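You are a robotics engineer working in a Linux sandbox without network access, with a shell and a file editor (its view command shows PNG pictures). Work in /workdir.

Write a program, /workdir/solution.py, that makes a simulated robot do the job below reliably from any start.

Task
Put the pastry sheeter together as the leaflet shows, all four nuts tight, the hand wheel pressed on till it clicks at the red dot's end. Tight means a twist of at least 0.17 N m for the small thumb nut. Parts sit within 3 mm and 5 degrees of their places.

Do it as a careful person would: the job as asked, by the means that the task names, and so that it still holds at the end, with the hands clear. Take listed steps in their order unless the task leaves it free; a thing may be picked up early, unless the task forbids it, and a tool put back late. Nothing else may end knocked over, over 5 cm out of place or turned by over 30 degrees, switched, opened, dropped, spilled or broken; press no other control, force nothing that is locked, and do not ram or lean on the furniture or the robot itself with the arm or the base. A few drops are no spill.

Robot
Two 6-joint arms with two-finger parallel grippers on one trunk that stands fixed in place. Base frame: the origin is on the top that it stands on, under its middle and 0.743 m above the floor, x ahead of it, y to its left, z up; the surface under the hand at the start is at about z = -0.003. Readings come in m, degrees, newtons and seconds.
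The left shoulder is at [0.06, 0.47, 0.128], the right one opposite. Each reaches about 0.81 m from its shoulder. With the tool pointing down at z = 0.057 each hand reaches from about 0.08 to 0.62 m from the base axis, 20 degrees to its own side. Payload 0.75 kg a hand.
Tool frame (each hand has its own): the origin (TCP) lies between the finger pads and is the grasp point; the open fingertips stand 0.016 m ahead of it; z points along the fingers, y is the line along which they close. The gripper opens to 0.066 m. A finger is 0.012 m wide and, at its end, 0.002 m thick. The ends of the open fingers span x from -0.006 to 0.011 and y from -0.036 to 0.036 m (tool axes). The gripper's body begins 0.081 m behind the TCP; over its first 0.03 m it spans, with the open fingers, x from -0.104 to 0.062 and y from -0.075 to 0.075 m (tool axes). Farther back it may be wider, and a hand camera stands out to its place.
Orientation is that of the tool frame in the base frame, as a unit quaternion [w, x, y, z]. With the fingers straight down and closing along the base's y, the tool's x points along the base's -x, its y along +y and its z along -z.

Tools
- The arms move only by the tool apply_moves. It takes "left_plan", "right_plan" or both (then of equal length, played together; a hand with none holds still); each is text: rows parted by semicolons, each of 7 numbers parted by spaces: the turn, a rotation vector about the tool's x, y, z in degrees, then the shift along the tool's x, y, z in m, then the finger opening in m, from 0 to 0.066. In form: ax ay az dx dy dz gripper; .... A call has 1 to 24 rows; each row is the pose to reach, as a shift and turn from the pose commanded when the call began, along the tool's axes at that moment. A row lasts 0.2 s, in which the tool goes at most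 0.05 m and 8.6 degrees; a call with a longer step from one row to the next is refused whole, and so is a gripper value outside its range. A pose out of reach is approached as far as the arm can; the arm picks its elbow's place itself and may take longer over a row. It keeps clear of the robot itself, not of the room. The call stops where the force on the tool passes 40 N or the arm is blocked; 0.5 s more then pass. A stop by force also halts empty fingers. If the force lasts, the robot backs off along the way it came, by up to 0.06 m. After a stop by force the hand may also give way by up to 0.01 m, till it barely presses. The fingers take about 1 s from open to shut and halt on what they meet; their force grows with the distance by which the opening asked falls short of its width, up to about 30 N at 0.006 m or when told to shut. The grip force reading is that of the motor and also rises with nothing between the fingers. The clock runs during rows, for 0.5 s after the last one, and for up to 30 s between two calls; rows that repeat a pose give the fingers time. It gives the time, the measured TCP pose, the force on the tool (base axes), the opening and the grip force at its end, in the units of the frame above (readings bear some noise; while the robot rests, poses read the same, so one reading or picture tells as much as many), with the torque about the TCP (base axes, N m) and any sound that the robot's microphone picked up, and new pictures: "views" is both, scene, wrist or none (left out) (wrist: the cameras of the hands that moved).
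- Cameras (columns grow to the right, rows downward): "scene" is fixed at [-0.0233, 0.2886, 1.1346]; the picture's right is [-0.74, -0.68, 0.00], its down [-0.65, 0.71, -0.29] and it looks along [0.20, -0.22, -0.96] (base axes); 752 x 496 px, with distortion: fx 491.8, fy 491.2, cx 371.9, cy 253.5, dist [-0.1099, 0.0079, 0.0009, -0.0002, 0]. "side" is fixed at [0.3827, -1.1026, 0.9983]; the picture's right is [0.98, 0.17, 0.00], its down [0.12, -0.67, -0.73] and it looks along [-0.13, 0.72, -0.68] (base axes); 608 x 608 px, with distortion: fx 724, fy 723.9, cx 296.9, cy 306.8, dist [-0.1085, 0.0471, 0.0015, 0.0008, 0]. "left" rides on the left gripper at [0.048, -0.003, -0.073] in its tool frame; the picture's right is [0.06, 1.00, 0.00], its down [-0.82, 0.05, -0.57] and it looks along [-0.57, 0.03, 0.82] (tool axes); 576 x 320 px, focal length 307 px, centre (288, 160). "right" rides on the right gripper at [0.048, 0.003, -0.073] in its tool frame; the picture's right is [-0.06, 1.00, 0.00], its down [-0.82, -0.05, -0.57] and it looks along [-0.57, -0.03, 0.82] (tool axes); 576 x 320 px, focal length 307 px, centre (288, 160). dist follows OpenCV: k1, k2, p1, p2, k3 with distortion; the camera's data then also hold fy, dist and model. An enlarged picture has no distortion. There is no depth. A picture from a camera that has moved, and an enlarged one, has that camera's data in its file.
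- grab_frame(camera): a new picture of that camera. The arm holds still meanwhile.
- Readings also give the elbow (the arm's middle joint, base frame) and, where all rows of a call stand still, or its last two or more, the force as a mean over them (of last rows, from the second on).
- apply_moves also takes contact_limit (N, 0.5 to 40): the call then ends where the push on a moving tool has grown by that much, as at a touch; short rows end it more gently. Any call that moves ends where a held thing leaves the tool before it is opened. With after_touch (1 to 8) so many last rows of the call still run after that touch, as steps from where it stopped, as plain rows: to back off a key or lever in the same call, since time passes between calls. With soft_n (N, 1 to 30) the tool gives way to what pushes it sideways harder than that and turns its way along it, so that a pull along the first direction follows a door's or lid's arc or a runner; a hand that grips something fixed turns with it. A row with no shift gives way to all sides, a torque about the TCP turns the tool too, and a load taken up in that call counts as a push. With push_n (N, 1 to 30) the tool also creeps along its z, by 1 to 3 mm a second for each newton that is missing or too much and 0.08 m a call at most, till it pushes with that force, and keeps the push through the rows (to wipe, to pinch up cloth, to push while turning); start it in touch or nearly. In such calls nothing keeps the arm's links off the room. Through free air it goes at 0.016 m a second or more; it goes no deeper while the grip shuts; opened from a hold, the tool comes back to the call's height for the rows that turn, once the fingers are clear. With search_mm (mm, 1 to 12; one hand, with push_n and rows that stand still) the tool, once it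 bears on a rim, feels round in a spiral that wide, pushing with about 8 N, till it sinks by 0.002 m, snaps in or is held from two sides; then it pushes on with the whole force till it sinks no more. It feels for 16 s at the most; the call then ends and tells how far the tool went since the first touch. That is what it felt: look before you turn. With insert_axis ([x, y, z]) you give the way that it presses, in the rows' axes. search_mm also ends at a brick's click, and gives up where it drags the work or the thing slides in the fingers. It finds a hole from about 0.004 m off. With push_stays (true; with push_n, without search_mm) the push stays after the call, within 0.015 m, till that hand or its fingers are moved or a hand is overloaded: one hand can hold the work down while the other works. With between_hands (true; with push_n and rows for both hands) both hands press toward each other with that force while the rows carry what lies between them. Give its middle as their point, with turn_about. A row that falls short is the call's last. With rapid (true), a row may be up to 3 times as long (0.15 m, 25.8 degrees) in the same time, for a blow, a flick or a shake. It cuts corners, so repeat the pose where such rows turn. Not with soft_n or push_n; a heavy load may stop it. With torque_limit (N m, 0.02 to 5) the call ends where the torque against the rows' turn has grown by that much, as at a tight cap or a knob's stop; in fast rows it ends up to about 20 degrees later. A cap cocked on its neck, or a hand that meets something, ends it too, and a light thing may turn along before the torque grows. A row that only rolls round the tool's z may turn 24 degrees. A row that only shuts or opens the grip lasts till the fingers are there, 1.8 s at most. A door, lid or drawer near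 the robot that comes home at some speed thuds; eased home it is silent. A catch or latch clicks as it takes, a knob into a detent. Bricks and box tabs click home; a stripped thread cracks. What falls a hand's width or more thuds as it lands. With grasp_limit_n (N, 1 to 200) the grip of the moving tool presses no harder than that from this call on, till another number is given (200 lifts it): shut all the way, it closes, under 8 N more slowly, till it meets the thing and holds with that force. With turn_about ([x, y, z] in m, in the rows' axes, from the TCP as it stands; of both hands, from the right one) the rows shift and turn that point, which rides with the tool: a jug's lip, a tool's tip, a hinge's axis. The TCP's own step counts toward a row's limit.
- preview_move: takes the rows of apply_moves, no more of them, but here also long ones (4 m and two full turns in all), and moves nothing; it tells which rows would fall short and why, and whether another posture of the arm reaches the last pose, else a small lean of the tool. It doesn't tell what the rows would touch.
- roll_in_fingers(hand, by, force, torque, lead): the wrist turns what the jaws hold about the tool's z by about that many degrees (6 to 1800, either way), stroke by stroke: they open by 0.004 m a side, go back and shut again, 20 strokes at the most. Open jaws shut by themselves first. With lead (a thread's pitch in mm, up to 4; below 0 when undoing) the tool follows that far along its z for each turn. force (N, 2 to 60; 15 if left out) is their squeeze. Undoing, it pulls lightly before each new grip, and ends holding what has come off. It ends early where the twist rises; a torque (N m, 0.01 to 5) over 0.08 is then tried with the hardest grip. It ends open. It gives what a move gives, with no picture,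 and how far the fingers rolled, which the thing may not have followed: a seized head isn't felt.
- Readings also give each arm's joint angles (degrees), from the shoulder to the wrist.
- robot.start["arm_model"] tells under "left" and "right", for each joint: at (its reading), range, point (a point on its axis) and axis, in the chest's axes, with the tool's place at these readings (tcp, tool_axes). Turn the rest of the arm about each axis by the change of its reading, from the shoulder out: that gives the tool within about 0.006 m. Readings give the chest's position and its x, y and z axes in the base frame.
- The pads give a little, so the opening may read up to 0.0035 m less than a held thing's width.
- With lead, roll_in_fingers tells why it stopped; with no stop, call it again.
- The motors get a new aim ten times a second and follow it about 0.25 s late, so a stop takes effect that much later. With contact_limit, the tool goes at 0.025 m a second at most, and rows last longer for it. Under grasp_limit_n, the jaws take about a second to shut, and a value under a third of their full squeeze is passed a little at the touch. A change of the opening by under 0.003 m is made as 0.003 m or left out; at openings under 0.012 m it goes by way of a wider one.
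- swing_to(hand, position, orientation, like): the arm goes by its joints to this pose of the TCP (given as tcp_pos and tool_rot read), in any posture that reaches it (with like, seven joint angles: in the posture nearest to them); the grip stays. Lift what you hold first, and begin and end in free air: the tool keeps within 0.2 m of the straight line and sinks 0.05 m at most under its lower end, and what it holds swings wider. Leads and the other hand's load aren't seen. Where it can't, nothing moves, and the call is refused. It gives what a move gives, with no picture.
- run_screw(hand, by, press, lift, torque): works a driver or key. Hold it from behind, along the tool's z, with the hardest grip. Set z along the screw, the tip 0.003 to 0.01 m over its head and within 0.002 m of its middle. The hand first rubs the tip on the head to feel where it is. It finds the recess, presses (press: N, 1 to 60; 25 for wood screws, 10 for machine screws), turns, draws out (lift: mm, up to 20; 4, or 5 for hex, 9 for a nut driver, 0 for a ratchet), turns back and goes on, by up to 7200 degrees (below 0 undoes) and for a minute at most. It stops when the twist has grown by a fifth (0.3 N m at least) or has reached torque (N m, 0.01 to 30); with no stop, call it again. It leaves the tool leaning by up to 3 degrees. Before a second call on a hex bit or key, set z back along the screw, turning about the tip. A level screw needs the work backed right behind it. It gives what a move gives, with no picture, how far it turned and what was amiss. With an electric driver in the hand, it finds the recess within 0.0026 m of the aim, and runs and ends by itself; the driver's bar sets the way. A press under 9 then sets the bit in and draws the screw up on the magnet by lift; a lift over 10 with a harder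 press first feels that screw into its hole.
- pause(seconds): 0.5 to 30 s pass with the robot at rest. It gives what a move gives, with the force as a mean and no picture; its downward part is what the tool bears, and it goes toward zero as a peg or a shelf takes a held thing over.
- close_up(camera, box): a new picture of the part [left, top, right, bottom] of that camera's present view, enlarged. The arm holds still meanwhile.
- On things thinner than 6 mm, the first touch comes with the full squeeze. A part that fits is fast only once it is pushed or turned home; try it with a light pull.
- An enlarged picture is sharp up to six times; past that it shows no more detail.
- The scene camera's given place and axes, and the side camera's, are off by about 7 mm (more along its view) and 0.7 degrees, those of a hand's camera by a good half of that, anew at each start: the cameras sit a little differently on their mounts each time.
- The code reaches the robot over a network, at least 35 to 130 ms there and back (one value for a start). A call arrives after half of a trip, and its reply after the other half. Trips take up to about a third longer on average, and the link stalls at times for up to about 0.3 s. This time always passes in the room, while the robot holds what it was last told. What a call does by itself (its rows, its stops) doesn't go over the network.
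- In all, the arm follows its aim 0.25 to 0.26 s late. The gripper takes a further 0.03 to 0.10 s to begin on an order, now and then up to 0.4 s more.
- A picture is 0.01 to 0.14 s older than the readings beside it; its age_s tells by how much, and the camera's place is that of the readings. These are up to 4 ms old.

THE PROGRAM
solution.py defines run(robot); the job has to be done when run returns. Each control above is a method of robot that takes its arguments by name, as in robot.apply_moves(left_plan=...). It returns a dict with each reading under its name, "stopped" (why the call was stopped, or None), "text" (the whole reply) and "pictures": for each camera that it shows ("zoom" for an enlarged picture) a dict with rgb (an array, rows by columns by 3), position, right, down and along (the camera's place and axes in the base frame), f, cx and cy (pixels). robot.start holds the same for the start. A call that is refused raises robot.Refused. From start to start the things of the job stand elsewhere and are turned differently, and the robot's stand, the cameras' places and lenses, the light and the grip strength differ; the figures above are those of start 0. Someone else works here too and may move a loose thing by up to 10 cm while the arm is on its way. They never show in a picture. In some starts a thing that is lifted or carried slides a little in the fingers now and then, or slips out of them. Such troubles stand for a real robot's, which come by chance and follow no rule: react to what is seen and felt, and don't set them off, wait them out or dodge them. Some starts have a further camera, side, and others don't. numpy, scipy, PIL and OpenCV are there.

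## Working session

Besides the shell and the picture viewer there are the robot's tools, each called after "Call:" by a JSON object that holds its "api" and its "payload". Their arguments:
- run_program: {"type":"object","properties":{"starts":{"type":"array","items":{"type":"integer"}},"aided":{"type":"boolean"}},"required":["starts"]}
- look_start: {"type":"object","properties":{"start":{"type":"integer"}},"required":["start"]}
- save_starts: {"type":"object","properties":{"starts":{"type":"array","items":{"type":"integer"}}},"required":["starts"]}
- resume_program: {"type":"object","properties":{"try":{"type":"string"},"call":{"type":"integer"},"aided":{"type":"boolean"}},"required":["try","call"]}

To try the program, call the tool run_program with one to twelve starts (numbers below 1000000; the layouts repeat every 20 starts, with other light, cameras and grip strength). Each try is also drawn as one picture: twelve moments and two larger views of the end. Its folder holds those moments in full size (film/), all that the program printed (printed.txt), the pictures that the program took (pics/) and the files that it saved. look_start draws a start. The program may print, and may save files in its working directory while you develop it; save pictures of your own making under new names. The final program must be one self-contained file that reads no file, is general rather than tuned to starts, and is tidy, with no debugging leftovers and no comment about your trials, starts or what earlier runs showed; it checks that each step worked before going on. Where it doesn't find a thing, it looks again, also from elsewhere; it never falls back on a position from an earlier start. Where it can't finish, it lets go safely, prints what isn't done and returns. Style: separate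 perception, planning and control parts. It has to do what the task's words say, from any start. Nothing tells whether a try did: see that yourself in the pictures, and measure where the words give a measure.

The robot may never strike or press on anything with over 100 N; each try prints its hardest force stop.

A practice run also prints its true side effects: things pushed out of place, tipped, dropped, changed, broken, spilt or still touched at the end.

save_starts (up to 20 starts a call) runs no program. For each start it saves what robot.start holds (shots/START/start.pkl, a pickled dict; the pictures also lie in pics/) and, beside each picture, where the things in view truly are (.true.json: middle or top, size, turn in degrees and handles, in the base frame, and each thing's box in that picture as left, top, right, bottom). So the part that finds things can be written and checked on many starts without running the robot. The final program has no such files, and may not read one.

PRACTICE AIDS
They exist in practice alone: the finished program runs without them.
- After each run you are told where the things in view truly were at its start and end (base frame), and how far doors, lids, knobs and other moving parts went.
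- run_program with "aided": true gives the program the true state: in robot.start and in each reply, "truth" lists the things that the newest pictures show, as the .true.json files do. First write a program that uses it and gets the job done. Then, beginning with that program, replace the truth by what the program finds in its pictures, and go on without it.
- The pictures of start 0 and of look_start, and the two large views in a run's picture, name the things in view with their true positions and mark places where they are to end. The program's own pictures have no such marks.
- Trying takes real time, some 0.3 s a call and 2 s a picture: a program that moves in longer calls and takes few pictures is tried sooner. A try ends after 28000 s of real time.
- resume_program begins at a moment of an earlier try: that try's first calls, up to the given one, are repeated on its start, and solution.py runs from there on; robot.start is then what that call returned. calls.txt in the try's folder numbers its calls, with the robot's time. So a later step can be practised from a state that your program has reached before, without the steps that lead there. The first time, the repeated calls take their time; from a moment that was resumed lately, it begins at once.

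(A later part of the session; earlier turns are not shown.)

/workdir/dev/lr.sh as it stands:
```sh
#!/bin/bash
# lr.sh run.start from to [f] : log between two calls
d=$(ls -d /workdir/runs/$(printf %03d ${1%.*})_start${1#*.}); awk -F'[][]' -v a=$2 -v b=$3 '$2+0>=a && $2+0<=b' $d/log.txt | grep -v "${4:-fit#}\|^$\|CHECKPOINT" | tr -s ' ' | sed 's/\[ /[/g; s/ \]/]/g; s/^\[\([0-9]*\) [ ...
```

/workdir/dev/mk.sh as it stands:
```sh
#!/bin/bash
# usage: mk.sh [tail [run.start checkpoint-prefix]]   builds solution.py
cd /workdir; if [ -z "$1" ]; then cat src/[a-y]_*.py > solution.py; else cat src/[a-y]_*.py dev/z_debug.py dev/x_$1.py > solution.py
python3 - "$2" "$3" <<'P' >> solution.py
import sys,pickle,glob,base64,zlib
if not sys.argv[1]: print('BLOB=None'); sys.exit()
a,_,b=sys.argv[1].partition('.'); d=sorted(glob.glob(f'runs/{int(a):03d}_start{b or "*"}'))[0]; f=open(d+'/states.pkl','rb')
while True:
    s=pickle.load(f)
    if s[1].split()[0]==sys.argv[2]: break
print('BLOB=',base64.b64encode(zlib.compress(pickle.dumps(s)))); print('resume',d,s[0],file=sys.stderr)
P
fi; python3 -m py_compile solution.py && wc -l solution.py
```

View /workdir/runs/068_start91/film.png

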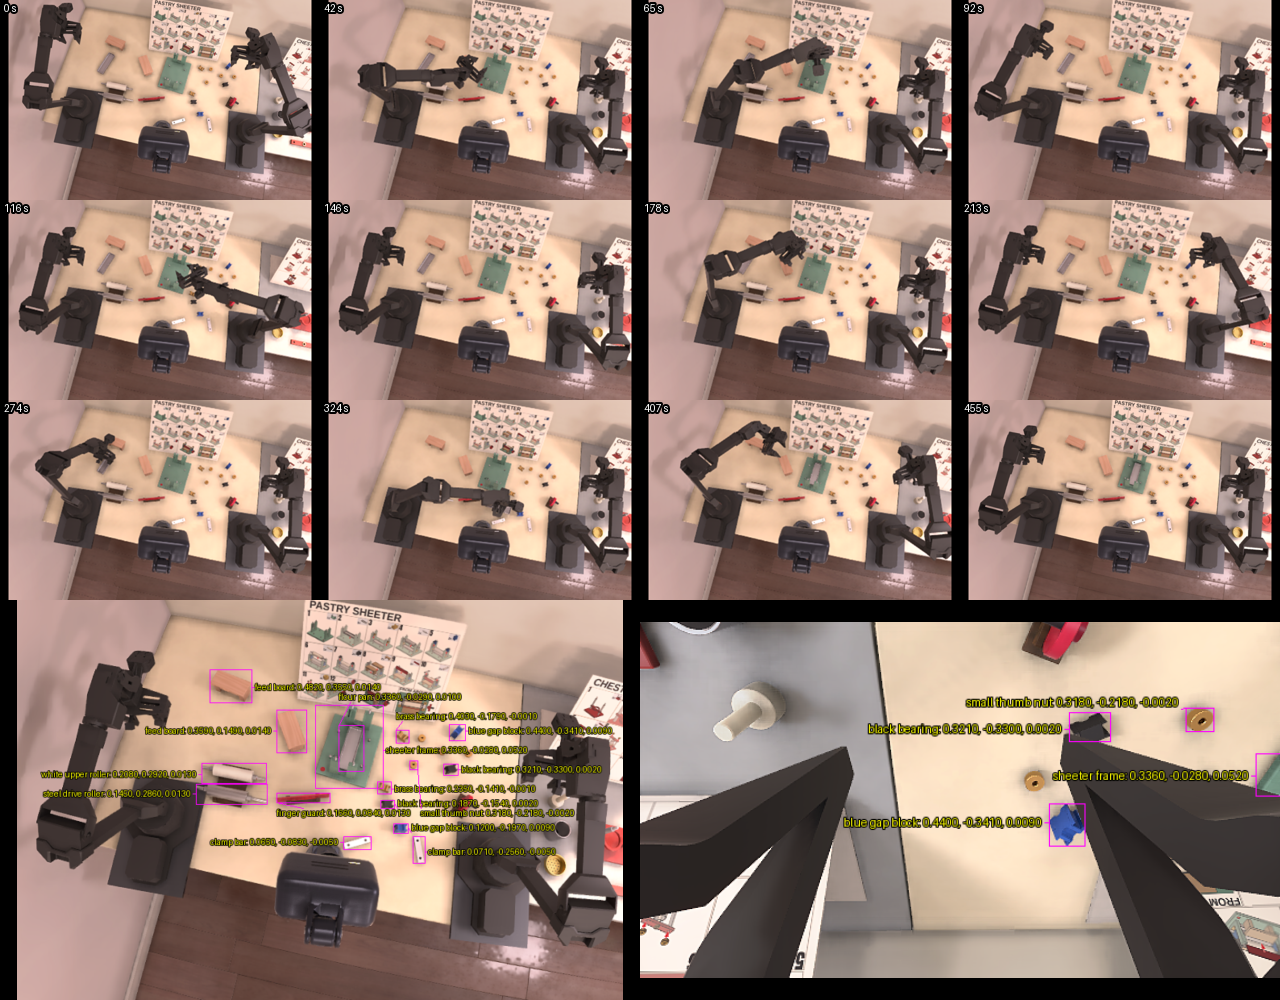

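```bash
cd /workdir; dev/lr.sh 68.82 95 116 "^$" | cut -c1-110; dev/lr.sh 68.82 198 204 "^$" | cut -c1-110; dev/lr.sh 68.82 240 251 "^$" | cut -c1-110; cat dev/vf.py; sed -n 186,300p src/f_eyes.py; grep -n "def is_home" -A14 src/c_rkit.py
```

```text
98 fit#50 pan s=.21/.12 n=273 st=.4 [.12 1.15 -0 -1.1 -.42 -2.47]
98 fit#51 pan s=.30/.12 n=151 st=1.4 [-12.24 1.5 .22 -.32 -.54 .74]
98 fit#52 pan s=.28/.07 n=257 st=2.3 [-7.03 -2.25 -.11 11.25 -3.4 6.01]
98 fit#53 pan s=.09/.07 n=171 st=2.5 [.02 .05 1.96 -13.81 -3.09 .63]
98 fit#54 pan s=.16/.09 n=85 st=.3 [-0 -.08 -.33 .19 -.14 -.48]
98 fit#55 pan s=.18/.08 n=202 st=3.2 [-.16 -.23 -.07 18.83 .58 .97]
98 fit#56 pan s=.24/.11 n=254 st=3.4 [-4.18 5.76 1.72 -8.03 -2.08 3.29]
98 fit#57 pan s=.33/.18 n=133 st=3.2 [6.18 8.37 2.33 3.43 1.89 -4.49]
98 fit#58 pan s=.31/.08 n=287 st=2.1 [7.43 -2.64 -.31 -1.57 3.49 -.52]
101 fit#59 pan s=.28/.11 n=293 st=.6 [.71 -2.94 -1.41 -.25 -.13 -1.18]
101 fit#60 pan s=.37/.14 n=56 st=.8 [-2.61 -2.72 .94 1.58 -.03 3.79]
101 fit#61 pan s=.27/.08 n=293 st=.7 [.68 1.95 .88 1.72 2.04 -2.9]
101 fit#62 pan s=.37/.13 n=118 st=6.1 [-.09 -.01 .15 1.54 36 1.22]
101 fit#63 pan s=.36/.13 n=56 st=.4 [-.3 .06 .05 -.16 .31 .14]
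101 fit#64 pan s=.39/.13 n=129 st=5.9 [-.18 -0 -.02 .33 35.07 1.12]
101 fit#65 pan s=.26/.08 n=290 st=.5 [-.58 -.75 -.38 .01 .41 -.77]
101 fit#66 pan s=.39/.17 n=56 st=.4 [.34 -.17 -.23 .65 .13 .95]
101 fit#67 pan s=.24/.08 n=275 st=.3 [.09 .16 .09 .12 .28 -.58]
101 IDENT pan [236 -86] NO
104 fit#68 pan s=.22/.12 n=263 st=.3 [-.16 -.08 .03 .56 .06 .12]
104 fit#69 pan s=.35/.14 n=127 st=.3 [-.13 .1 -.16 .56 -.15 -.26]
104 fit#70 pan s=.20/.11 n=298 st=.3 [.11 -.06 -.65 -.53 -.15 -.33]
107 fit#71 pan s=.18/.09 n=286 st=2.0 [.19 .12 -.03 .01 -3.63 1.18]
107 fit#72 pan s=.29/.09 n=152 st=.6 [.24 .04 -.03 .35 -.15 .66]
107 fit#73 pan s=.18/.11 n=286 st=.7 [.1 -.33 .31 -.16 .28 -.71]
107 IDENT pan [316 -565] NO
110 fit#74 pan s=.31/.13 n=284 st=3.2 [-11.07 9.31 5.28 4.87 .45 11.66]
110 fit#75 pan s=.25/.09 n=237 st=.8 [.35 .15 .47 -.66 .09 -.81]
110 fit#76 pan s=.41/.09 n=127 st=1.0 [-.15 -.14 -1.8 .19 2.66 .89]
110 fit#77 pan s=.23/.09 n=288 st=.5 [.12 .08 -.18 -1.62 -1.38 .41]
110 fit#78 pan s=.32/.14 n=286 st=.7 [-.78 1.08 .78 .77 -.63 1.07]
113 fit#79 pan s=.40/.19 n=165 st=1.8 [.9 -.45 -.47 -1.95 -.37 -.07]
113 fit#80 pan s=.49/.22 n=92 st=1.1 [.19 .14 .26 -.38 -1.78 -.49]
113 fit#81 pan s=.29/.09 n=300 st=3.5 [.36 .75 .07 -6.56 .41 .78]
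113 fit#82 pan s=.20/.10 n=292 st=3.8 [-2.23 -.8 -3.08 -4.4 3.37 .23]
116 fit#83 pan s=.47/.08 n=205 st=1.1 [-.33 0 .29 1.43 -.93 -.53]
116 fit#84 pan s=.59/.32 n=111 st=3.2 [-.18 .02 -.19 2.32 4.26 3.17]
116 fit#85 pan s=.36/.19 n=281 st=3.5 [.25 1.73 .41 4.63 1.03 .17]
116 fit#86 pan s=.25/.15 n=292 st=2.1 [.96 -2.05 -1.39 2.07 .13 -3.04]
116 IDENT pan [187 -470] face 0 [233 -518] 
201 fit#171 pan s=.51/.13 n=140 st=1.0 [1.51 -5.92 .93 3.69 1.37 2.5]
201 fit#172 pan s=.52/.16 n=140 st=1.1 [1.33 -6.14 .98 -.08 .68 -4.75]
201 fit#173 pan s=.37/.20 n=166 st=1.2 [.63 -.45 .17 -.99 -.47 -.05]
201 fit#174 pan s=.48/.14 n=140 st=.9 [.22 -.05 -.06 4.59 .39 .42]
201 fit#175 pan s=.49/.14 n=140 st=1.0 [.18 -.11 -.03 -5.63 .85 .06]
201 fit#176 pan s=.51/.14 n=140 st=.2 [.17 -.73 .13 .29 -.04 -.3]
201 fit#177 pan s=.53/.18 n=140 st=.3 [.26 -1.03 .18 .34 -.02 -.29]
204 fit#178 pan s=.35/.15 n=186 st=1.2 [-.62 .15 .53 .66 -1.06 .06]
204 fit#179 pan s=.44/.13 n=138 st=.6 [.1 -.1 .01 -.76 -.74 .17]
204 fit#180 pan s=.44/.13 n=139 st=.6 [.09 -.11 .01 -.91 -.67 .17]
204 fit#181 pan s=.52/.13 n=140 st=1.4 [4.25 -.09 -.27 -.15 .24 .36]
204 fit#182 pan s=.36/.09 n=150 st=3.4 [2.88 1.9 -.63 -5.88 -1.71 2.62]
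204 IDENT pan [187 -468] NO
251 fit#212 pan s=.49/.44 n=288 st=3.4 [.56 .05 .06 17.19 .44 -2.45]
251 fit#213 pan s=.46/.25 n=152 st=2.4 [-1.07 .28 1.25 -1.67 6.16 2.09]
251 fit#214 pan s=.46/.25 n=152 st=2.1 [-1.05 .26 -.45 -.03 2.19 2.14]
251 IDENT pan [-48 153] face 0 [-48 153] 
"""vf.py run n[p|r] ... : montage of fits (p: prior, r: raw) -> dev/m.png"""
exec(open('/workdir/dev/lib.py').read())
ims=[]
for a in sys.argv[1:]:
    if ':' in a: F=fits_of(a[:-1]); continue
    r=thaw(F[int(a.rstrip('prw'))]); p=r['pics'][-1 if 'w' in a else 0]
    im=np.ascontiguousarray(overlay(p,[] if 'r' in a else [(r['members'],r['prior' if 'p' in a else 'where'])],r['screens'])[::-1,::-1])
    if im.shape[1]!=1152: im=cv2.resize(im,None,fx=640/im.shape[0],fy=640/im.shape[0],interpolation=cv2.INTER_AREA)
    cv2.putText(im,f"{a} {r['score']:.2f}",(8,34),0,1.1,(255,255,0),2); ims.append(im)
n=len(ims); mont(ims,'/workdir/dev/m.png',1 if n==1 else 2 if n<=4 else 3,0,.85 if n==1 else .6 if n<=4 else .45)
        return [thing for score, thing in sorted(found, key=lambda entry: -entry[0]) if score > 0.2]

    def lies_near(self, pictures, kind, point, screens):
        """For each of its faces, the likeliest way for a part to lie on it near a point."""
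        level, half = self.world.level, self.world.kit.shape(kind).radius + 0.035
        search = Search(plan_view(pictures, *(point[:2, None] + (-half, half)), level, half / 170), level)
        for shape, where, _ in screens:
            search.rule_out(shape, where)
        return [thing for face in PARTS[kind].faces for thing in self.on_table(search, kind, [face], 0)[:1]]

    def candidates(self, search, kind, any_face, tried):
        """Groups of things that may hold a missing part of this kind, the likeliest first.

        The places that have been tried are left out, and new ones added."""
        world = self.world
        stand = next((name for name, parts in STANDS.items() if kind in parts), None)
        if stand and not any(thing.kind == stand for thing in world.stands):
            yield from self.on_stand(search, stand)
        for thing in self.on_table(search, kind, PARTS[kind].faces[:None if any_face else 1], world.missing(kind)):
            is_new = all(np.linalg.norm(thing.middle - place) > 0.015 + 0.4 * thing.shape.radius for place in tried)
            if is_new and world.has_room_for(thing, 12 * MM):
                tried.append(thing.middle)
                yield [thing]

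    def screens(self, picture, arm, but):
        other = arm.other
        screens = [(hand_at(other.width), other.tool, 3 * MM)] + fingers_in(picture, arm)
        if other.held not in (but, None):
            screens.append((other.held.shape, other.tool @ other.hold, 3 * MM))
        return screens + [(shape, where, 0.0) for shape, where, _ in self.world.bodies(but)]

    def pictures_of(self, arm, things):
        wide = self.hand_picture(arm)
        margin = 0.025 * wide.f / gap(wide.camera, things[0].where)[0]
        close = self.close_to(arm, wide, np.vstack([moved(t.where, t.shape.points) for t in things]), margin)
        return wide, close, self.screens(wide, arm, things[0])

    def identify(self, arms, things):
        """Checks that a stand and its parts are about where they are thought to be, and
        gives them at their true poses. Each of the arms looks from another side."""
        first = things[0]
        for arm in arms:
            wide, close, screens = self.pictures_of(arm, things)
            members = [(thing.shape, inverse(first.where) @ thing.where) for thing in things]
            fit = locate([close], members, first.where, lying_doubt(first, 9), screens, count=6)
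            if certainty(fit, wide, first.shape, screens) < 0.3:
                continue
            correction = levelled(fit.where, first.where) @ inverse(first.where)
            for thing in things:
                thing.where, thing.doubt = correction @ thing.where, 2.0
            if things[1].kind == "steel roller" and not tell_rollers_apart(wide, *things[:2], screens):
                continue
            for thing in things[:-1]:
                around = screens + [(other.shape, other.where, 0.0) for other in things if other is not thing]
                thing.where = locate([close], [(thing.shape, SAME)], thing.where, lying_doubt(thing, 2), around).where
                if thing.kind == "steel roller":
                    self.is_turned_round(close, thing, thing.where, around)
            return things
        return []

    def recognise(self, arms, thing):
        """The same for a part on the table, which may lie on any of its faces. One view will do
        for a part that plainly lies as usual; else two must agree."""
        merits, certainties, best = {}, {}, None
        for count, arm in enumerate(arms):
            wide, close, screens = self.pictures_of(arm, [thing])
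            if not best or max(certainties[best]) < 0.2:
                options = self.lies_near([wide, close], thing.kind, thing.middle, screens) + [replace(thing)]
                options += [propped_up(close, option, screens) for option in options
                            if self.world.room_round(option) < 6 * MM]
                merits = {option: 0.04 * (face_of(option) == 0) for option in options}
                certainties = {option: [] for option in options}
            for option in merits:
                fit = locate([close], [(option.shape, SAME)], option.where, lying_doubt(option, option.doubt), screens)
                option.where, option.doubt = fit.where if option.propped else levelled(fit.where, option.where), 2.0
                fit.score -= 0.1 * option.propped
                sure = certainty(fit, wide, option.shape, screens) * self.world.has_room_for(option, 5 * MM)
                merits[option] += 0.75 * fit.score + 0.25 * fit.closure + 0.2 * np.log(fit.count + 1) - (sure < 0.2)
                certainties[option].append(sure)
            best = max(merits, key=merits.get)
            is_plain = face_of(best) == 0 and not best.propped and min(certainties[best]) > 0.45 and all(
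                merits[best] > merit + 0.12 for option, merit in merits.items() if face_of(option))
            ayes = sum(sure > 0.3 for sure in certainties[best])
            if is_plain or ayes > 1:
                return [right_way_up(close, best)]
            if count and not ayes:
                break
        return []

    def is_turned_round(self, picture, roller, where, screens):
        """Weighs up which of the steel roller's ends is the long one, and corrects its pose."""
        kit = self.world.kit
        screens = screens + [(kit.shape("white roller"), where, -2 * MM)]
        for (side, T), (length, end) in itertools.product(zip((1, -1), HALF_TURN), ((1, "long end"), (-1, "short end"))):
            fit = fit_edges([picture], [(kit.shape(end), SAME)], where @ T, spread(0.2, 0.3), screens, reaches=(3, 2))
            roller.proof += side * length * fit.score
        if roller.proof >= 0:
            return False
        roller.where, roller.proof = roller.where @ HALF_TURN[1], -roller.proof
        return True

    def sight(self, arm, thing, last):
        """Where a loose thing is by this arm's reckoning, from close by."""
        picture = self.hand_picture(arm)
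        screens = self.screens(picture, arm, thing)
        fit = locate([picture], [(thing.shape, SAME)], thing.where, lying_doubt(thing, 3), screens, last=last)
        if certainty(fit, picture, thing.shape, screens) < 0.22:
            self.world.forget(thing)
            raise Setback(f"the {thing.kind} is not where it was")
        if thing.kind == "steel roller" and self.is_turned_round(picture, thing, fit.where, screens):
            raise Setback("the steel roller lies the other way round")
        return fit.where

    def sight_offered(self, arm, giver, last):
        """The same for what the other hand holds out, whose fingers may hide most of it."""
165:    def is_home(self, thing, seat):
166-        """Whether a part is in its seat, with a little to spare on the 3 mm and 5 degrees allowed."""
167-        turns = self.ways_round(thing.kind)
168-        steps = [to_step(inverse(seat @ T) @ thing.where)[:3] * np.less(PARTS[thing.kind].play[:3], 30) for T in turns]
169-        middle = np.mean([moved(T, thing.shape.middle) for T in turns], 0)
170-        return (np.linalg.norm(moved(thing.where, middle) - moved(seat, middle)) < 2.2 * MM
171-                and np.linalg.norm(steps, axis=1).min() < 3.5 * DEG)
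172-
173-    def lie(self, kind, face):
174-        """The pose in which a part lies with this turn on a level of zero."""
175-        return shift(-moved(face, self.shape(kind).points)[:, 2].min() * EZ) @ face
176-
177-
178-@dataclass(eq=False)
179-class Thing:
```

```bash
cd /workdir; python3 dev/vf.py 68.82: 80 84 84r 212; grep -n "^def certainty" -A14 src/*.py
```

```text
src/f_eyes.py:35:def certainty(fit, picture, shape, screens):
src/f_eyes.py-36-    """From 0 to 1: is the thing that a model has been fitted to truly of that kind?"""
src/f_eyes.py-37-    return (fit.score + fit.closure) / 2 * colour_agreement(picture, hues(picture), shape, fit.where, screens)
src/f_eyes.py-38-
src/f_eyes.py-39-
src/f_eyes.py-40-def tell_rollers_apart(picture, white, steel, screens):
src/f_eyes.py-41-    """Gives the white roller the place of the brighter one; tells whether the difference is plain."""
src/f_eyes.py-42-    shades = [main_shade(picture, hues(picture), white.shape, roller.where, screens) for roller in (white, steel)]
src/f_eyes.py-43-    contrast = shades[0][0] - shades[1][0] if all(shades) else 0
src/f_eyes.py-44-    if contrast < 0:
src/f_eyes.py-45-        white.where, steel.where = steel.where, white.where
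src/f_eyes.py-46-    return abs(contrast) > 0.1
src/f_eyes.py-47-
src/f_eyes.py-48-
src/f_eyes.py-49-def shows_hollow(picture, pan):
```

View /workdir/dev/m.png

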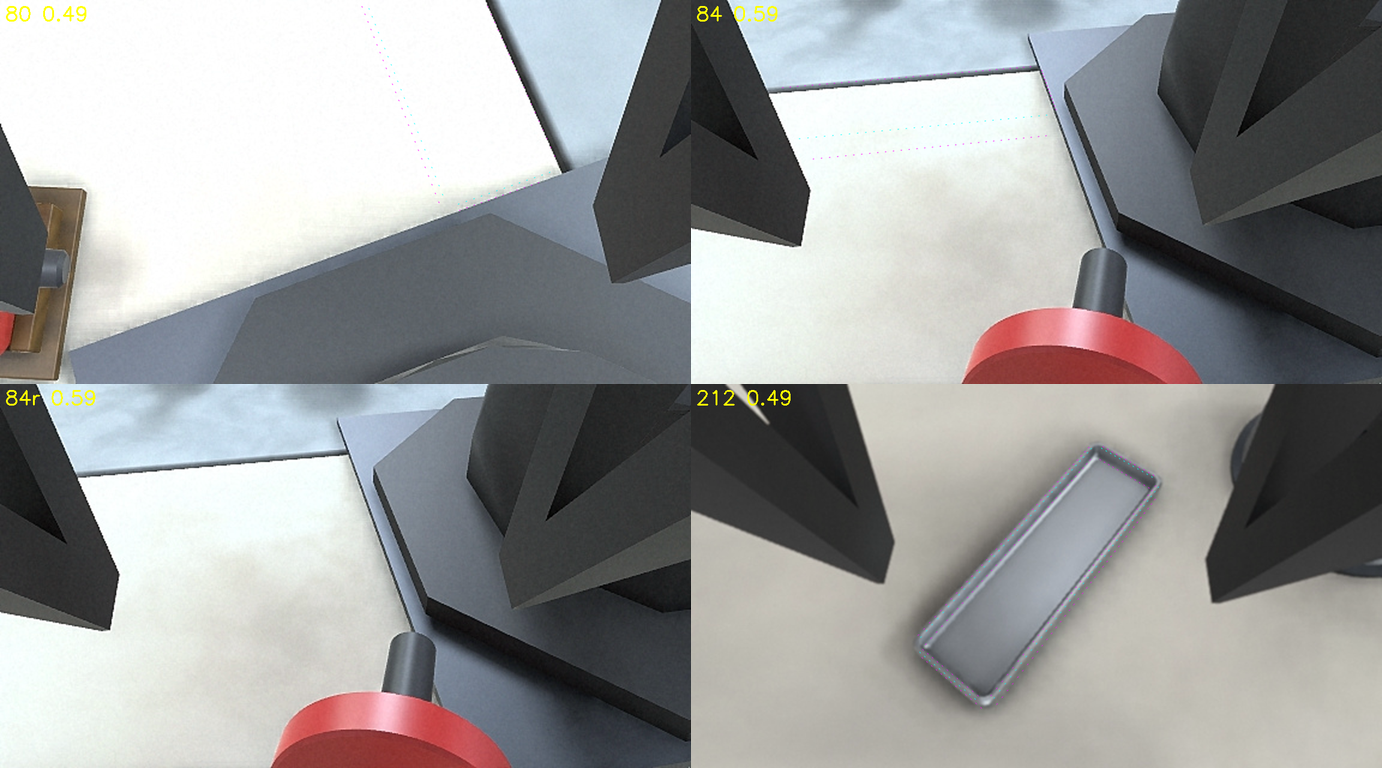

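```bash
cd /workdir; python3 dev/unused.py; dev/mk.sh; cp solution.py dev/solution_069.py; grep -n "print(\|open(\|pickle\|truth\|imwrite" solution.py; awk 'length>125' solution.py | wc -l; sed -n 1,45p solution.py
```

```text
def run
128 14
3385 solution.py
3380:        print(f"Stopped early: {trouble}.")
3383:    print(f"Not done: {'; '.join(undone)}." if undone else "The sheeter is put together.")
2
"""Assembles the pastry sheeter with two arms.

The joints are too soft and their readings too far off for blind moves, so every
pick and every fit is steered by the hand cameras: a wire model of each thing is
laid over the picture, and the arm moves till the model stands where it should.

Parts of this file: geometry, shapes, perception, planning, control, the job.
"""
import contextlib
import copy
import functools
import itertools
import math
import re
from dataclasses import dataclass, replace

import cv2
import numpy as np
from scipy.optimize import least_squares
from scipy.spatial import ConvexHull
from scipy.spatial.transform import Rotation

# =============================================================================
# Geometry
# =============================================================================

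MM = 0.001
DEG = np.pi / 180
EX, EY, EZ = np.eye(3)
SAME = np.eye(4)
HANDS = ("left", "right")
OTHER = {"left": "right", "right": "left"}


def unit(v):
    v = np.asarray(v, float)
    return v / np.maximum(np.linalg.norm(v, axis=-1, keepdims=True), 1e-12)


def rotation(vector):
    return cv2.Rodrigues(np.asarray(vector, float))[0]


def rotation_vector(matrix):
    return Rotation.from_matrix(matrix[:3, :3]).as_rotvec()
```

Call:
{"api": "run_program", "payload": {"starts": [130,131,132,133,134,135,136,137,138,139]}}

```text
start 130: the program ran to its end; ended at 2640 s after 1588 calls; force stops 0; side effects: none; picture: runs/069_start130/film.png
truly, at the start (base frame, m): sheeter frame middle [0.331, -0.027, 0.069], turned -93.0 degrees; flour pan middle [0.538, 0.158, 0.006], turned -155.0 degrees; brass bearing middle [0.358, -0.428, 0.009], turned 16.0 degrees; brass bearing middle [0.463, 0.06, 0.009], turned -108.0 degrees; blue gap block middle [0.265, -0.259, 0.02], turned 168.0 degrees; blue gap block middle [0.445, -0.318, 0.02], turned -76.0 degrees; black bearing middle [0.135, -0.167, 0.012], turned -60.0 degrees; black bearing middle [0.502, -0.43, 0.012], turned -74.0 degrees; steel drive roller middle [0.195, 0.235, 0.025], turned 3.0 degrees; white upper roller middle [0.271, 0.25, 0.025], turned -177.0 degrees; clamp bar middle [-0.007, -0.238, 0.005], turned -82.0 degrees; feed board middle [0.641, 0.327, 0.026], turned 79.0 degrees; clamp bar middle [0.085, -0.287, 0.005], turned -159.0 degrees; feed board middle [0.516, 0.393, 0.026], turned 115.0 degrees; finger guard middle [0.148, -0.011, 0.025], turned -74.0 degrees; small thumb nut middle [0.171, -0.35, 0.008], turned 163.0 degrees
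truly, at the end (base frame, m): sheeter frame middle [0.331, -0.027, 0.069], turned -93.0 degrees; flour pan middle [0.331, -0.027, 0.022], turned 87.0 degrees; brass bearing middle [0.327, -0.119, 0.042], turned 87.0 degrees; brass bearing middle [0.335, 0.065, 0.042], turned 87.0 degrees; blue gap block middle [0.326, -0.119, 0.072], turned 87.0 degrees; black bearing middle [0.335, 0.065, 0.106], turned 87.0 degrees; black bearing middle [0.327, -0.119, 0.106], turned 87.0 degrees; steel drive roller middle [0.33, -0.036, 0.051], turned -2.0 degrees; white upper roller middle [0.331, -0.027, 0.093], turned -3.0 degrees; clamp bar middle [0.336, 0.065, 0.126], turned -92.0 degrees; feed board middle [0.279, -0.024, 0.042], turned -93.0 degrees; clamp bar middle [0.327, -0.119, 0.126], turned 87.0 degrees; feed board middle [0.384, -0.03, 0.042], turned -93.0 degrees; finger guard middle [0.298, -0.026, 0.101], turned 87.0 degrees; small thumb nut middle [0.298, -0.118, 0.14], turned -165.0 degrees; small thumb nut middle [0.355, -0.12, 0.14], turned -61.0 degrees
The sheeter is put together.

start 131: the program ran to its end; ended at 2387 s after 1489 calls; force stops 0; side effects: none; picture: runs/069_start131/film.png
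truly, at the start (base frame, m): sheeter frame middle [0.336, -0.028, 0.052], turned 171.0 degrees; flour pan middle [0.35, 0.391, -0.004], turned -19.0 degrees; brass bearing middle [0.235, -0.141, -0.001], turned 164.0 degrees; brass bearing middle [0.403, -0.179, -0.001], turned 147.0 degrees; blue gap block middle [0.12, -0.197, 0.009], turned 7.0 degrees; blue gap block middle [0.44, -0.341, 0.009], turned 55.0 degrees; black bearing middle [0.321, -0.33, 0.002], turned -158.0 degrees; black bearing middle [0.187, -0.154, 0.002], turned -170.0 degrees; steel drive roller middle [0.145, 0.286, 0.013], turned 177.0 degrees; white upper roller middle [0.21, 0.292, 0.013], turned 177.0 degrees; clamp bar middle [0.065, -0.083, -0.005], turned 25.0 degrees; feed board middle [0.359, 0.149, 0.014], turned -151.0 degrees; clamp bar middle [0.071, -0.256, -0.005], turned 104.0 degrees; feed board middle [0.482, 0.355, 0.014], turned 74.0 degrees; finger guard middle [0.166, 0.084, 0.013], turned -76.0 degrees; small thumb nut middle [0.318, -0.218, -0.002], turned 21.0 degrees
truly, at the end (base frame, m): sheeter frame middle [0.336, -0.028, 0.052], turned 171.0 degrees; flour pan middle [0.335, -0.027, 0.01], turned 171.0 degrees; brass bearing middle [0.416, -0.04, 0.027], turned 171.0 degrees; brass bearing middle [0.256, -0.015, 0.027], turned 171.0 degrees; blue gap block middle [0.416, -0.04, 0.054], turned 171.0 degrees; blue gap block middle [0.256, -0.015, 0.054], turned 171.0 degrees; black bearing middle [0.256, -0.015, 0.084], turned -9.0 degrees; black bearing middle [0.416, -0.041, 0.084], turned 171.0 degrees; steel drive roller middle [0.328, -0.026, 0.035], turned 81.0 degrees; white upper roller middle [0.336, -0.028, 0.072], turned -99.0 degrees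; clamp bar middle [0.256, -0.016, 0.101], turned 171.0 degrees; feed board middle [0.328, -0.074, 0.027], turned 171.0 degrees; clamp bar middle [0.415, -0.04, 0.101], turned -9.0 degrees; feed board middle [0.342, 0.018, 0.027], turned 171.0 degrees; finger guard middle [0.341, 0.001, 0.079], turned 171.0 degrees; small thumb nut middle [0.412, -0.065, 0.114], turned -93.0 degrees
The sheeter is put together.

start 132: the program ran to its end; ended at 2558 s after 1550 calls; force stops 0; side effects: none; picture: runs/069_start132/film.png
truly, at the start (base frame, m): sheeter frame middle [0.372, 0.032, 0.057], turned -90.0 degrees; flour pan middle [0.341, 0.281, 0.003], turned -104.0 degrees; brass bearing middle [0.397, -0.394, 0.005], turned -106.0 degrees; brass bearing middle [0.169, -0.122, 0.005], turned 27.0 degrees; blue gap block middle [0.224, -0.185, 0.015], turned 83.0 degrees; blue gap block middle [0.33, -0.563, 0.015], turned 149.0 degrees; black bearing middle [0.249, -0.1, 0.008], turned 148.0 degrees; black bearing middle [0.344, -0.413, 0.008], turned 1.0 degrees; steel drive roller middle [0.135, 0.247, 0.019], turned 174.0 degrees; white upper roller middle [0.196, 0.251, 0.019], turned -6.0 degrees; clamp bar middle [0.305, -0.203, 0.002], turned -17.0 degrees; feed board middle [0.568, 0.15, 0.02], turned 60.0 degrees; clamp bar middle [0.074, -0.295, 0.002], turned -67.0 degrees; feed board middle [0.653, 0.276, 0.02], turned 166.0 degrees; finger guard middle [0.212, 0.029, 0.019], turned -115.0 degrees; small thumb nut middle [0.367, -0.198, 0.005], turned 132.0 degrees
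truly, at the end (base frame, m): sheeter frame middle [0.372, 0.033, 0.057], turned -90.0 degrees; flour pan middle [0.372, 0.034, 0.016], turned -90.0 degrees; brass bearing middle [0.372, 0.113, 0.033], turned 90.0 degrees; brass bearing middle [0.373, -0.046, 0.033], turned 91.0 degrees; blue gap block middle [0.373, -0.046, 0.06], turned 90.0 degrees; blue gap block middle [0.372, 0.113, 0.06], turned -90.0 degrees; black bearing middle [0.373, -0.046, 0.089], turned 90.0 degrees; black bearing middle [0.372, 0.112, 0.089], turned 90.0 degrees; steel drive roller middle [0.373, 0.025, 0.041], turned 1.0 degrees; white upper roller middle [0.372, 0.034, 0.078], turned 0.0 degrees; clamp bar middle [0.373, -0.046, 0.106], turned -90.0 degrees; feed board middle [0.327, 0.033, 0.033], turned -90.0 degrees; clamp bar middle [0.372, 0.113, 0.106], turned -90.0 degrees; feed board middle [0.418, 0.033, 0.033], turned 90.0 degrees; finger guard middle [0.343, 0.032, 0.084], turned -90.0 degrees; small thumb nut middle [0.348, 0.112, 0.118], turned -142.0 degrees
The sheeter is put together.

start 133: the program ran to its end; ended at 2668 s after 1616 calls; force stops 0; side effects: none; picture: runs/069_start133/film.png
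truly, at the start (base frame, m): sheeter frame middle [0.338, -0.029, 0.069], turned 9.0 degrees; flour pan middle [0.44, 0.35, 0.007], turned -138.0 degrees; brass bearing middle [0.116, 0.098, 0.01], turned -113.0 degrees; brass bearing middle [0.157, -0.251, 0.01], turned -158.0 degrees; blue gap block middle [0.053, -0.313, 0.021], turned -108.0 degrees; blue gap block middle [0.212, -0.199, 0.021], turned 89.0 degrees; black bearing middle [0.433, -0.469, 0.013], turned -124.0 degrees; black bearing middle [0.163, -0.315, 0.013], turned -111.0 degrees; steel drive roller middle [0.153, 0.262, 0.026], turned 164.0 degrees; white upper roller middle [0.226, 0.252, 0.026], turned 164.0 degrees; clamp bar middle [0.084, -0.055, 0.005], turned -179.0 degrees; feed board middle [0.471, 0.167, 0.027], turned 148.0 degrees; clamp bar middle [0.393, -0.239, 0.005], turned -150.0 degrees; feed board middle [0.615, 0.232, 0.027], turned -76.0 degrees; finger guard middle [0.169, -0.008, 0.025], turned -104.0 degrees; small thumb nut middle [0.219, -0.31, 0.009], turned -137.0 degrees
truly, at the end (base frame, m): sheeter frame middle [0.338, -0.029, 0.069], turned 9.0 degrees; flour pan middle [0.338, -0.029, 0.022], turned -171.0 degrees; brass bearing middle [0.428, -0.015, 0.042], turned 10.0 degrees; brass bearing middle [0.247, -0.044, 0.042], turned 9.0 degrees; blue gap block middle [0.247, -0.044, 0.072], turned -171.0 degrees; blue gap block middle [0.428, -0.015, 0.072], turned 9.0 degrees; black bearing middle [0.428, -0.015, 0.106], turned 9.0 degrees; black bearing middle [0.247, -0.044, 0.106], turned -171.0 degrees; steel drive roller middle [0.347, -0.028, 0.051], turned 100.0 degrees; white upper roller middle [0.337, -0.03, 0.093], turned -81.0 degrees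; clamp bar middle [0.247, -0.044, 0.126], turned 9.0 degrees; feed board middle [0.329, 0.022, 0.042], turned -171.0 degrees; clamp bar middle [0.427, -0.015, 0.126], turned -171.0 degrees; feed board middle [0.345, -0.081, 0.042], turned 9.0 degrees; finger guard middle [0.343, -0.062, 0.1], turned -171.0 degrees; small thumb nut middle [0.243, -0.016, 0.14], turned -136.0 degrees
The sheeter is put together.

start 134: the program ran to its end; ended at 2711 s after 1622 calls; force stops 0; side effects: none; picture: runs/069_start134/film.png
truly, at the start (base frame, m): sheeter frame middle [0.372, 0.023, 0.054], turned -7.0 degrees; flour pan middle [0.509, 0.231, -0.003], turned 118.0 degrees; brass bearing middle [0.156, -0.001, -0.001], turned 32.0 degrees; brass bearing middle [0.316, -0.451, -0.001], turned -83.0 degrees; blue gap block middle [0.153, -0.145, 0.01], turned 112.0 degrees; blue gap block middle [0.18, -0.071, 0.01], turned -79.0 degrees; black bearing middle [0.114, -0.204, 0.003], turned 86.0 degrees; black bearing middle [0.256, -0.397, 0.003], turned 46.0 degrees; steel drive roller middle [0.27, 0.314, 0.014], turned -178.0 degrees; white upper roller middle [0.336, 0.326, 0.014], turned -178.0 degrees; clamp bar middle [0.299, -0.151, -0.004], turned 51.0 degrees; feed board middle [0.649, 0.183, 0.015], turned -99.0 degrees; clamp bar middle [0.5, -0.41, -0.004], turned -103.0 degrees; feed board middle [0.576, 0.395, 0.015], turned -96.0 degrees; finger guard middle [0.221, 0.079, 0.014], turned -89.0 degrees; small thumb nut middle [0.395, -0.156, -0.001], turned 170.0 degrees
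truly, at the end (base frame, m): sheeter frame middle [0.371, 0.023, 0.054], turned -8.0 degrees; flour pan middle [0.372, 0.023, 0.011], turned -7.0 degrees; brass bearing middle [0.453, 0.012, 0.029], turned -8.0 degrees; brass bearing middle [0.289, 0.034, 0.029], turned -8.0 degrees; blue gap block middle [0.289, 0.034, 0.056], turned 172.0 degrees; blue gap block middle [0.453, 0.012, 0.056], turned 172.0 degrees; black bearing middle [0.289, 0.034, 0.087], turned 172.0 degrees; black bearing middle [0.453, 0.012, 0.087], turned -8.0 degrees; steel drive roller middle [0.379, 0.021, 0.037], turned -98.0 degrees; white upper roller middle [0.37, 0.023, 0.075], turned 82.0 degrees; clamp bar middle [0.453, 0.012, 0.105], turned -8.0 degrees; feed board middle [0.378, 0.069, 0.029], turned -8.0 degrees; clamp bar middle [0.289, 0.033, 0.105], turned -8.0 degrees; feed board middle [0.365, -0.024, 0.029], turned 172.0 degrees; finger guard middle [0.367, -0.007, 0.082], turned -8.0 degrees; small thumb nut middle [0.286, 0.008, 0.117], turned -136.0 degrees
The sheeter is put together.

start 135: the program ran to its end; ended at 2610 s after 1526 calls; force stops 0; side effects: none; picture: runs/069_start135/film.png
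truly, at the start (base frame, m): sheeter frame middle [0.318, -0.037, 0.06], turned 87.0 degrees; flour pan middle [0.536, 0.316, 0.001], turned -22.0 degrees; brass bearing middle [0.36, -0.21, 0.003], turned 7.0 degrees; brass bearing middle [0.223, -0.178, 0.003], turned -10.0 degrees; blue gap block middle [0.102, -0.208, 0.014], turned 100.0 degrees; blue gap block middle [0.158, -0.234, 0.014], turned 56.0 degrees; black bearing middle [0.275, -0.33, 0.007], turned 98.0 degrees; black bearing middle [0.376, -0.348, 0.007], turned -161.0 degrees; steel drive roller middle [0.332, 0.276, 0.018], turned 165.0 degrees; white upper roller middle [0.401, 0.267, 0.019], turned 165.0 degrees; clamp bar middle [0.081, -0.341, -0.001], turned -67.0 degrees; feed board middle [0.533, 0.179, 0.02], turned -133.0 degrees; clamp bar middle [0.466, -0.422, -0.001], turned -176.0 degrees; feed board middle [0.448, 0.43, 0.02], turned 175.0 degrees; finger guard middle [0.183, 0.045, 0.018], turned -76.0 degrees; small thumb nut middle [0.2, -0.281, 0.002], turned 171.0 degrees
truly, at the end (base frame, m): sheeter frame middle [0.318, -0.037, 0.06], turned 87.0 degrees; flour pan middle [0.318, -0.037, 0.015], turned -93.0 degrees; brass bearing middle [0.323, 0.049, 0.034], turned 86.0 degrees; blue gap block middle [0.323, 0.049, 0.063], turned 86.0 degrees; blue gap block middle [0.313, -0.124, 0.063], turned -93.0 degrees; black bearing middle [0.323, 0.048, 0.095], turned -93.0 degrees; black bearing middle [0.313, -0.124, 0.095], turned 87.0 degrees; steel drive roller middle [0.319, -0.029, 0.042], turned 176.0 degrees; white upper roller middle [0.318, -0.037, 0.082], turned -3.0 degrees; clamp bar middle [0.313, -0.124, 0.113], turned -93.0 degrees; feed board middle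 [0.268, -0.034, 0.034], turned -93.0 degrees; clamp bar middle [0.323, 0.049, 0.113], turned 87.0 degrees; feed board middle [0.368, -0.039, 0.034], turned 87.0 degrees; finger guard middle [0.349, -0.038, 0.089], turned -93.0 degrees; small thumb nut middle [0.349, 0.047, 0.126], turned 13.0 degrees; small thumb nut middle [0.339, -0.125, 0.126], turned -89.0 degrees
The sheeter is put together.

start 136: the program ran to its end; ended at 2797 s after 1691 calls; force stops 0; side effects: sh comb tipped; picture: runs/069_start136/film.png
truly, at the start (base frame, m): sheeter frame middle [0.334, 0.002, 0.057], turned -91.0 degrees; flour pan middle [0.47, -0.057, 0.0], turned 90.0 degrees; brass bearing middle [0.218, -0.283, 0.002], turned -131.0 degrees; brass bearing middle [0.14, -0.203, 0.002], turned 63.0 degrees; blue gap block middle [0.139, -0.299, 0.013], turned -51.0 degrees; blue gap block middle [0.332, -0.422, 0.013], turned -105.0 degrees; black bearing middle [0.333, -0.184, 0.006], turned -167.0 degrees; black bearing middle [0.276, -0.174, 0.006], turned 106.0 degrees; steel drive roller middle [0.194, 0.287, 0.017], turned -10.0 degrees; white upper roller middle [0.262, 0.285, 0.017], turned -10.0 degrees; clamp bar middle [0.448, -0.2, -0.001], turned 3.0 degrees; feed board middle [0.464, 0.283, 0.018], turned -140.0 degrees; clamp bar middle [0.372, -0.52, -0.001], turned 137.0 degrees; feed board middle [0.597, 0.371, 0.018], turned 107.0 degrees; finger guard middle [0.213, -0.08, 0.017], turned -78.0 degrees; small thumb nut middle [0.365, -0.313, 0.002], turned 168.0 degrees
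truly, at the end (base frame, m): sheeter frame middle [0.334, 0.002, 0.057], turned -91.0 degrees; flour pan middle [0.333, 0.002, 0.014], turned 89.0 degrees; brass bearing middle [0.333, -0.082, 0.032], turned 89.0 degrees; blue gap block middle [0.335, 0.086, 0.06], turned -91.0 degrees; blue gap block middle [0.333, -0.082, 0.06], turned -91.0 degrees; black bearing middle [0.333, -0.082, 0.091], turned 89.0 degrees; black bearing middle [0.335, 0.086, 0.091], turned 89.0 degrees; steel drive roller middle [0.334, -0.007, 0.041], turned -1.0 degrees; white upper roller middle [0.334, 0.002, 0.079], turned 179.0 degrees; clamp bar middle [0.334, -0.082, 0.109], turned -90.0 degrees; feed board middle [0.382, 0.002, 0.032], turned 89.0 degrees; clamp bar middle [0.335, 0.086, 0.109], turned 89.0 degrees; feed board middle [0.286, 0.003, 0.032], turned -91.0 degrees; finger guard middle [0.304, 0.003, 0.086], turned 89.0 degrees; small thumb nut middle [0.361, 0.085, 0.122], turned -18.0 degrees; small thumb nut middle [0.309, 0.086, 0.122], turned -102.0 degrees
The sheeter is put together.

start 137: the program ran to its end; ended at 2662 s after 1620 calls; force stops 0; side effects: none; picture: runs/069_start137/film.png
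truly, at the start (base frame, m): sheeter frame middle [0.391, 0.054, 0.059], turned -78.0 degrees; flour pan middle [0.43, 0.345, 0.002], turned -129.0 degrees; brass bearing middle [0.474, -0.163, 0.004], turned 149.0 degrees; brass bearing middle [0.575, -0.375, 0.004], turned -110.0 degrees; blue gap block middle [0.209, -0.294, 0.015], turned -11.0 degrees; blue gap block middle [0.403, -0.127, 0.015], turned 18.0 degrees; black bearing middle [0.4, -0.201, 0.007], turned 30.0 degrees; black bearing middle [0.187, -0.035, 0.007], turned 90.0 degrees; steel drive roller middle [0.231, 0.359, 0.019], turned -12.0 degrees; white upper roller middle [0.301, 0.355, 0.019], turned 168.0 degrees; clamp bar middle [0.324, -0.158, 0.0], turned -165.0 degrees; feed board middle [0.641, 0.191, 0.02], turned -149.0 degrees; clamp bar middle [0.099, -0.056, 0.0], turned -171.0 degrees; feed board middle [0.569, 0.35, 0.02], turned 75.0 degrees; finger guard middle [0.199, 0.068, 0.019], turned -70.0 degrees; small thumb nut middle [0.235, -0.228, 0.003], turned -175.0 degrees
truly, at the end (base frame, m): sheeter frame middle [0.391, 0.054, 0.059], turned -78.0 degrees; flour pan middle [0.391, 0.054, 0.016], turned 102.0 degrees; brass bearing middle [0.409, -0.028, 0.034], turned 103.0 degrees; brass bearing middle [0.373, 0.137, 0.034], turned -78.0 degrees; blue gap block middle [0.373, 0.137, 0.062], turned 102.0 degrees; blue gap block middle [0.409, -0.029, 0.062], turned 103.0 degrees; black bearing middle [0.409, -0.029, 0.094], turned -78.0 degrees; steel drive roller middle [0.393, 0.046, 0.043], turned 13.0 degrees; white upper roller middle [0.391, 0.055, 0.081], turned -168.0 degrees; clamp bar middle [0.373, 0.137, 0.112], turned -78.0 degrees; feed board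 middle [0.344, 0.044, 0.034], turned -78.0 degrees; clamp bar middle [0.409, -0.029, 0.112], turned 103.0 degrees; feed board middle [0.438, 0.065, 0.034], turned 102.0 degrees; finger guard middle [0.361, 0.048, 0.088], turned 102.0 degrees; small thumb nut middle [0.348, 0.131, 0.124], turned -22.0 degrees; small thumb nut middle [0.434, -0.023, 0.124], turned 69.0 degrees
The sheeter is put together.

start 138: the program ran to its end; ended at 2554 s after 1550 calls; force stops 0; side effects: none; picture: runs/069_start138/film.png
truly, at the start (base frame, m): sheeter frame middle [0.36, 0.089, 0.059], turned 90.0 degrees; flour pan middle [0.411, 0.291, 0.002], turned -103.0 degrees; brass bearing middle [0.227, -0.402, 0.004], turned -141.0 degrees; brass bearing middle [0.133, -0.123, 0.004], turned 47.0 degrees; blue gap block middle [0.282, -0.349, 0.015], turned -94.0 degrees; blue gap block middle [0.123, -0.021, 0.015], turned -20.0 degrees; black bearing middle [0.477, -0.138, 0.007], turned -19.0 degrees; black bearing middle [0.301, -0.193, 0.007], turned -51.0 degrees; steel drive roller middle [0.209, 0.337, 0.019], turned -32.0 degrees; white upper roller middle [0.272, 0.31, 0.019], turned -32.0 degrees; clamp bar middle [0.32, -0.104, 0.0], turned 131.0 degrees; feed board middle [0.549, 0.232, 0.02], turned -21.0 degrees; clamp bar middle [0.488, -0.036, 0.0], turned 167.0 degrees; feed board middle [0.542, 0.387, 0.02], turned 157.0 degrees; finger guard middle [0.197, 0.023, 0.018], turned -109.0 degrees; small thumb nut middle [0.298, -0.253, 0.003], turned 180.0 degrees
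truly, at the end (base frame, m): sheeter frame middle [0.361, 0.088, 0.059], turned 90.0 degrees; flour pan middle [0.36, 0.088, 0.016], turned -91.0 degrees; brass bearing middle [0.362, 0.171, 0.034], turned 89.0 degrees; brass bearing middle [0.36, 0.004, 0.034], turned -90.0 degrees; blue gap block middle [0.36, 0.004, 0.062], turned 90.0 degrees; blue gap block middle [0.362, 0.171, 0.062], turned 89.0 degrees; black bearing middle [0.361, 0.171, 0.093], turned -91.0 degrees; black bearing middle [0.361, 0.004, 0.093], turned 89.0 degrees; steel drive roller middle [0.361, 0.096, 0.042], turned 179.0 degrees; white upper roller middle [0.361, 0.088, 0.081], turned 179.0 degrees; clamp bar middle [0.361, 0.172, 0.111], turned 90.0 degrees; feed board middle [0.409, 0.087, 0.034], turned -90.0 degrees; clamp bar middle [0.361, 0.003, 0.111], turned 90.0 degrees; feed board middle [0.313, 0.088, 0.034], turned 90.0 degrees; finger guard middle [0.391, 0.089, 0.088], turned 90.0 degrees; small thumb nut middle [0.335, 0.004, 0.123], turned 3.0 degrees
The sheeter is put together.

start 139: the program ran to its end; ended at 2703 s after 1651 calls; force stops 0; side effects: none; picture: runs/069_start139/film.png
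truly, at the start (base frame, m): sheeter frame middle [0.355, -0.035, 0.06], turned -5.0 degrees; flour pan middle [0.673, 0.363, 0.006], turned -131.0 degrees; brass bearing middle [0.41, -0.251, 0.008], turned 94.0 degrees; brass bearing middle [0.38, -0.18, 0.008], turned 63.0 degrees; blue gap block middle [0.119, -0.114, 0.018], turned -179.0 degrees; blue gap block middle [0.159, 0.045, 0.018], turned 169.0 degrees; black bearing middle [0.21, -0.287, 0.011], turned 155.0 degrees; black bearing middle [0.139, -0.042, 0.011], turned 147.0 degrees; steel drive roller middle [0.348, 0.2, 0.022], turned -33.0 degrees; white upper roller middle [0.407, 0.174, 0.022], turned -33.0 degrees; clamp bar middle [0.402, -0.363, 0.004], turned -3.0 degrees; feed board middle [0.559, 0.194, 0.023], turned -72.0 degrees; clamp bar middle [0.469, -0.189, 0.004], turned 165.0 degrees; feed board middle [0.451, 0.381, 0.023], turned -32.0 degrees; finger guard middle [0.224, 0.022, 0.022], turned -97.0 degrees; small thumb nut middle [0.313, -0.213, 0.007], turned 71.0 degrees
truly, at the end (base frame, m): sheeter frame middle [0.354, -0.036, 0.06], turned -5.0 degrees; flour pan middle [0.355, -0.035, 0.019], turned -5.0 degrees; brass bearing middle [0.274, -0.029, 0.036], turned -5.0 degrees; brass bearing middle [0.434, -0.043, 0.036], turned 175.0 degrees; blue gap block middle [0.274, -0.029, 0.063], turned 175.0 degrees; blue gap block middle [0.434, -0.043, 0.063], turned 175.0 degrees; black bearing middle [0.275, -0.029, 0.093], turned 175.0 degrees; black bearing middle [0.434, -0.042, 0.093], turned -5.0 degrees; steel drive roller middle [0.362, -0.036, 0.044], turned -95.0 degrees; white upper roller middle [0.354, -0.036, 0.081], turned 85.0 degrees; clamp bar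 middle [0.434, -0.042, 0.11], turned -5.0 degrees; feed board middle [0.358, 0.01, 0.036], turned 175.0 degrees; clamp bar middle [0.275, -0.029, 0.11], turned 175.0 degrees; feed board middle [0.351, -0.081, 0.036], turned 175.0 degrees; finger guard middle [0.352, -0.064, 0.088], turned -5.0 degrees; small thumb nut middle [0.436, -0.018, 0.122], turned 42.0 degrees
The sheeter is put together.
```

```bash
cd /workdir; cat dev/fin.py; python3 dev/fin.py 69 dev/fin_a.png 130 131 132 133 134 135 136 137 138 139; ls runs/069_start136; ls runs/069_start136/pics | wc -l; head -3 runs/069_start136/calls.txt | cut -c1-200
```

```text
import sys,glob,os,json
import numpy as np
from PIL import Image,ImageDraw
run=int(sys.argv[1]); ds=sorted(glob.glob(f'runs/{run:03d}_start*'))
if sys.argv[3:]: ds=[d for d in ds if d.split('start')[1] in sys.argv[3:]]
H=300
M=Image.new('RGB',(540+540+400,H*len(ds)))
for i,d in enumerate(ds):
    ps=sorted(glob.glob(d+'/pics/*.png'),key=lambda p:int(os.path.basename(p).split('_')[0]))
    last=[p for p in ps if 'zoom' not in p][-1]; hand=last.split('_')[-1][:-4]
    other=[p for p in ps if p.endswith(('left' if hand=='right' else 'right')+'.png')][-1]
    M.paste(Image.open(other).convert('RGB').resize((540,H),Image.LANCZOS),(0,H*i))
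    z=Image.open(ps[-1]).convert('RGB'); z.thumbnail((540,H)); M.paste(z,(540,H*i))
    big=np.array(Image.open(d+'/film.png').convert('RGB')).astype(int)[600:,:640]
    m=(big[...,0]>220)&(big[...,1]<60)&(big[...,2]>220); ys,xs=np.nonzero(m); cx,cy=xs.mean(),ys.mean()
    f=Image.open(sorted(glob.glob(d+'/film/*'))[-1]).convert('RGB')
    M.paste(f.crop((int(cx-80),int(cy-60),int(cx+80),int(cy+60))).resize((400,H),Image.LANCZOS),(1080,H*i))
    ImageDraw.Draw(M).text((4,H*i+4),d.split('_')[1],fill=(255,255,0))
M.save(sys.argv[2])
calls.txt
film
film.png
pics
printed.txt
solution.py
1450
1 0.1 s grab_frame
2 0.1 s close_up
3 0.2 s close_up
```

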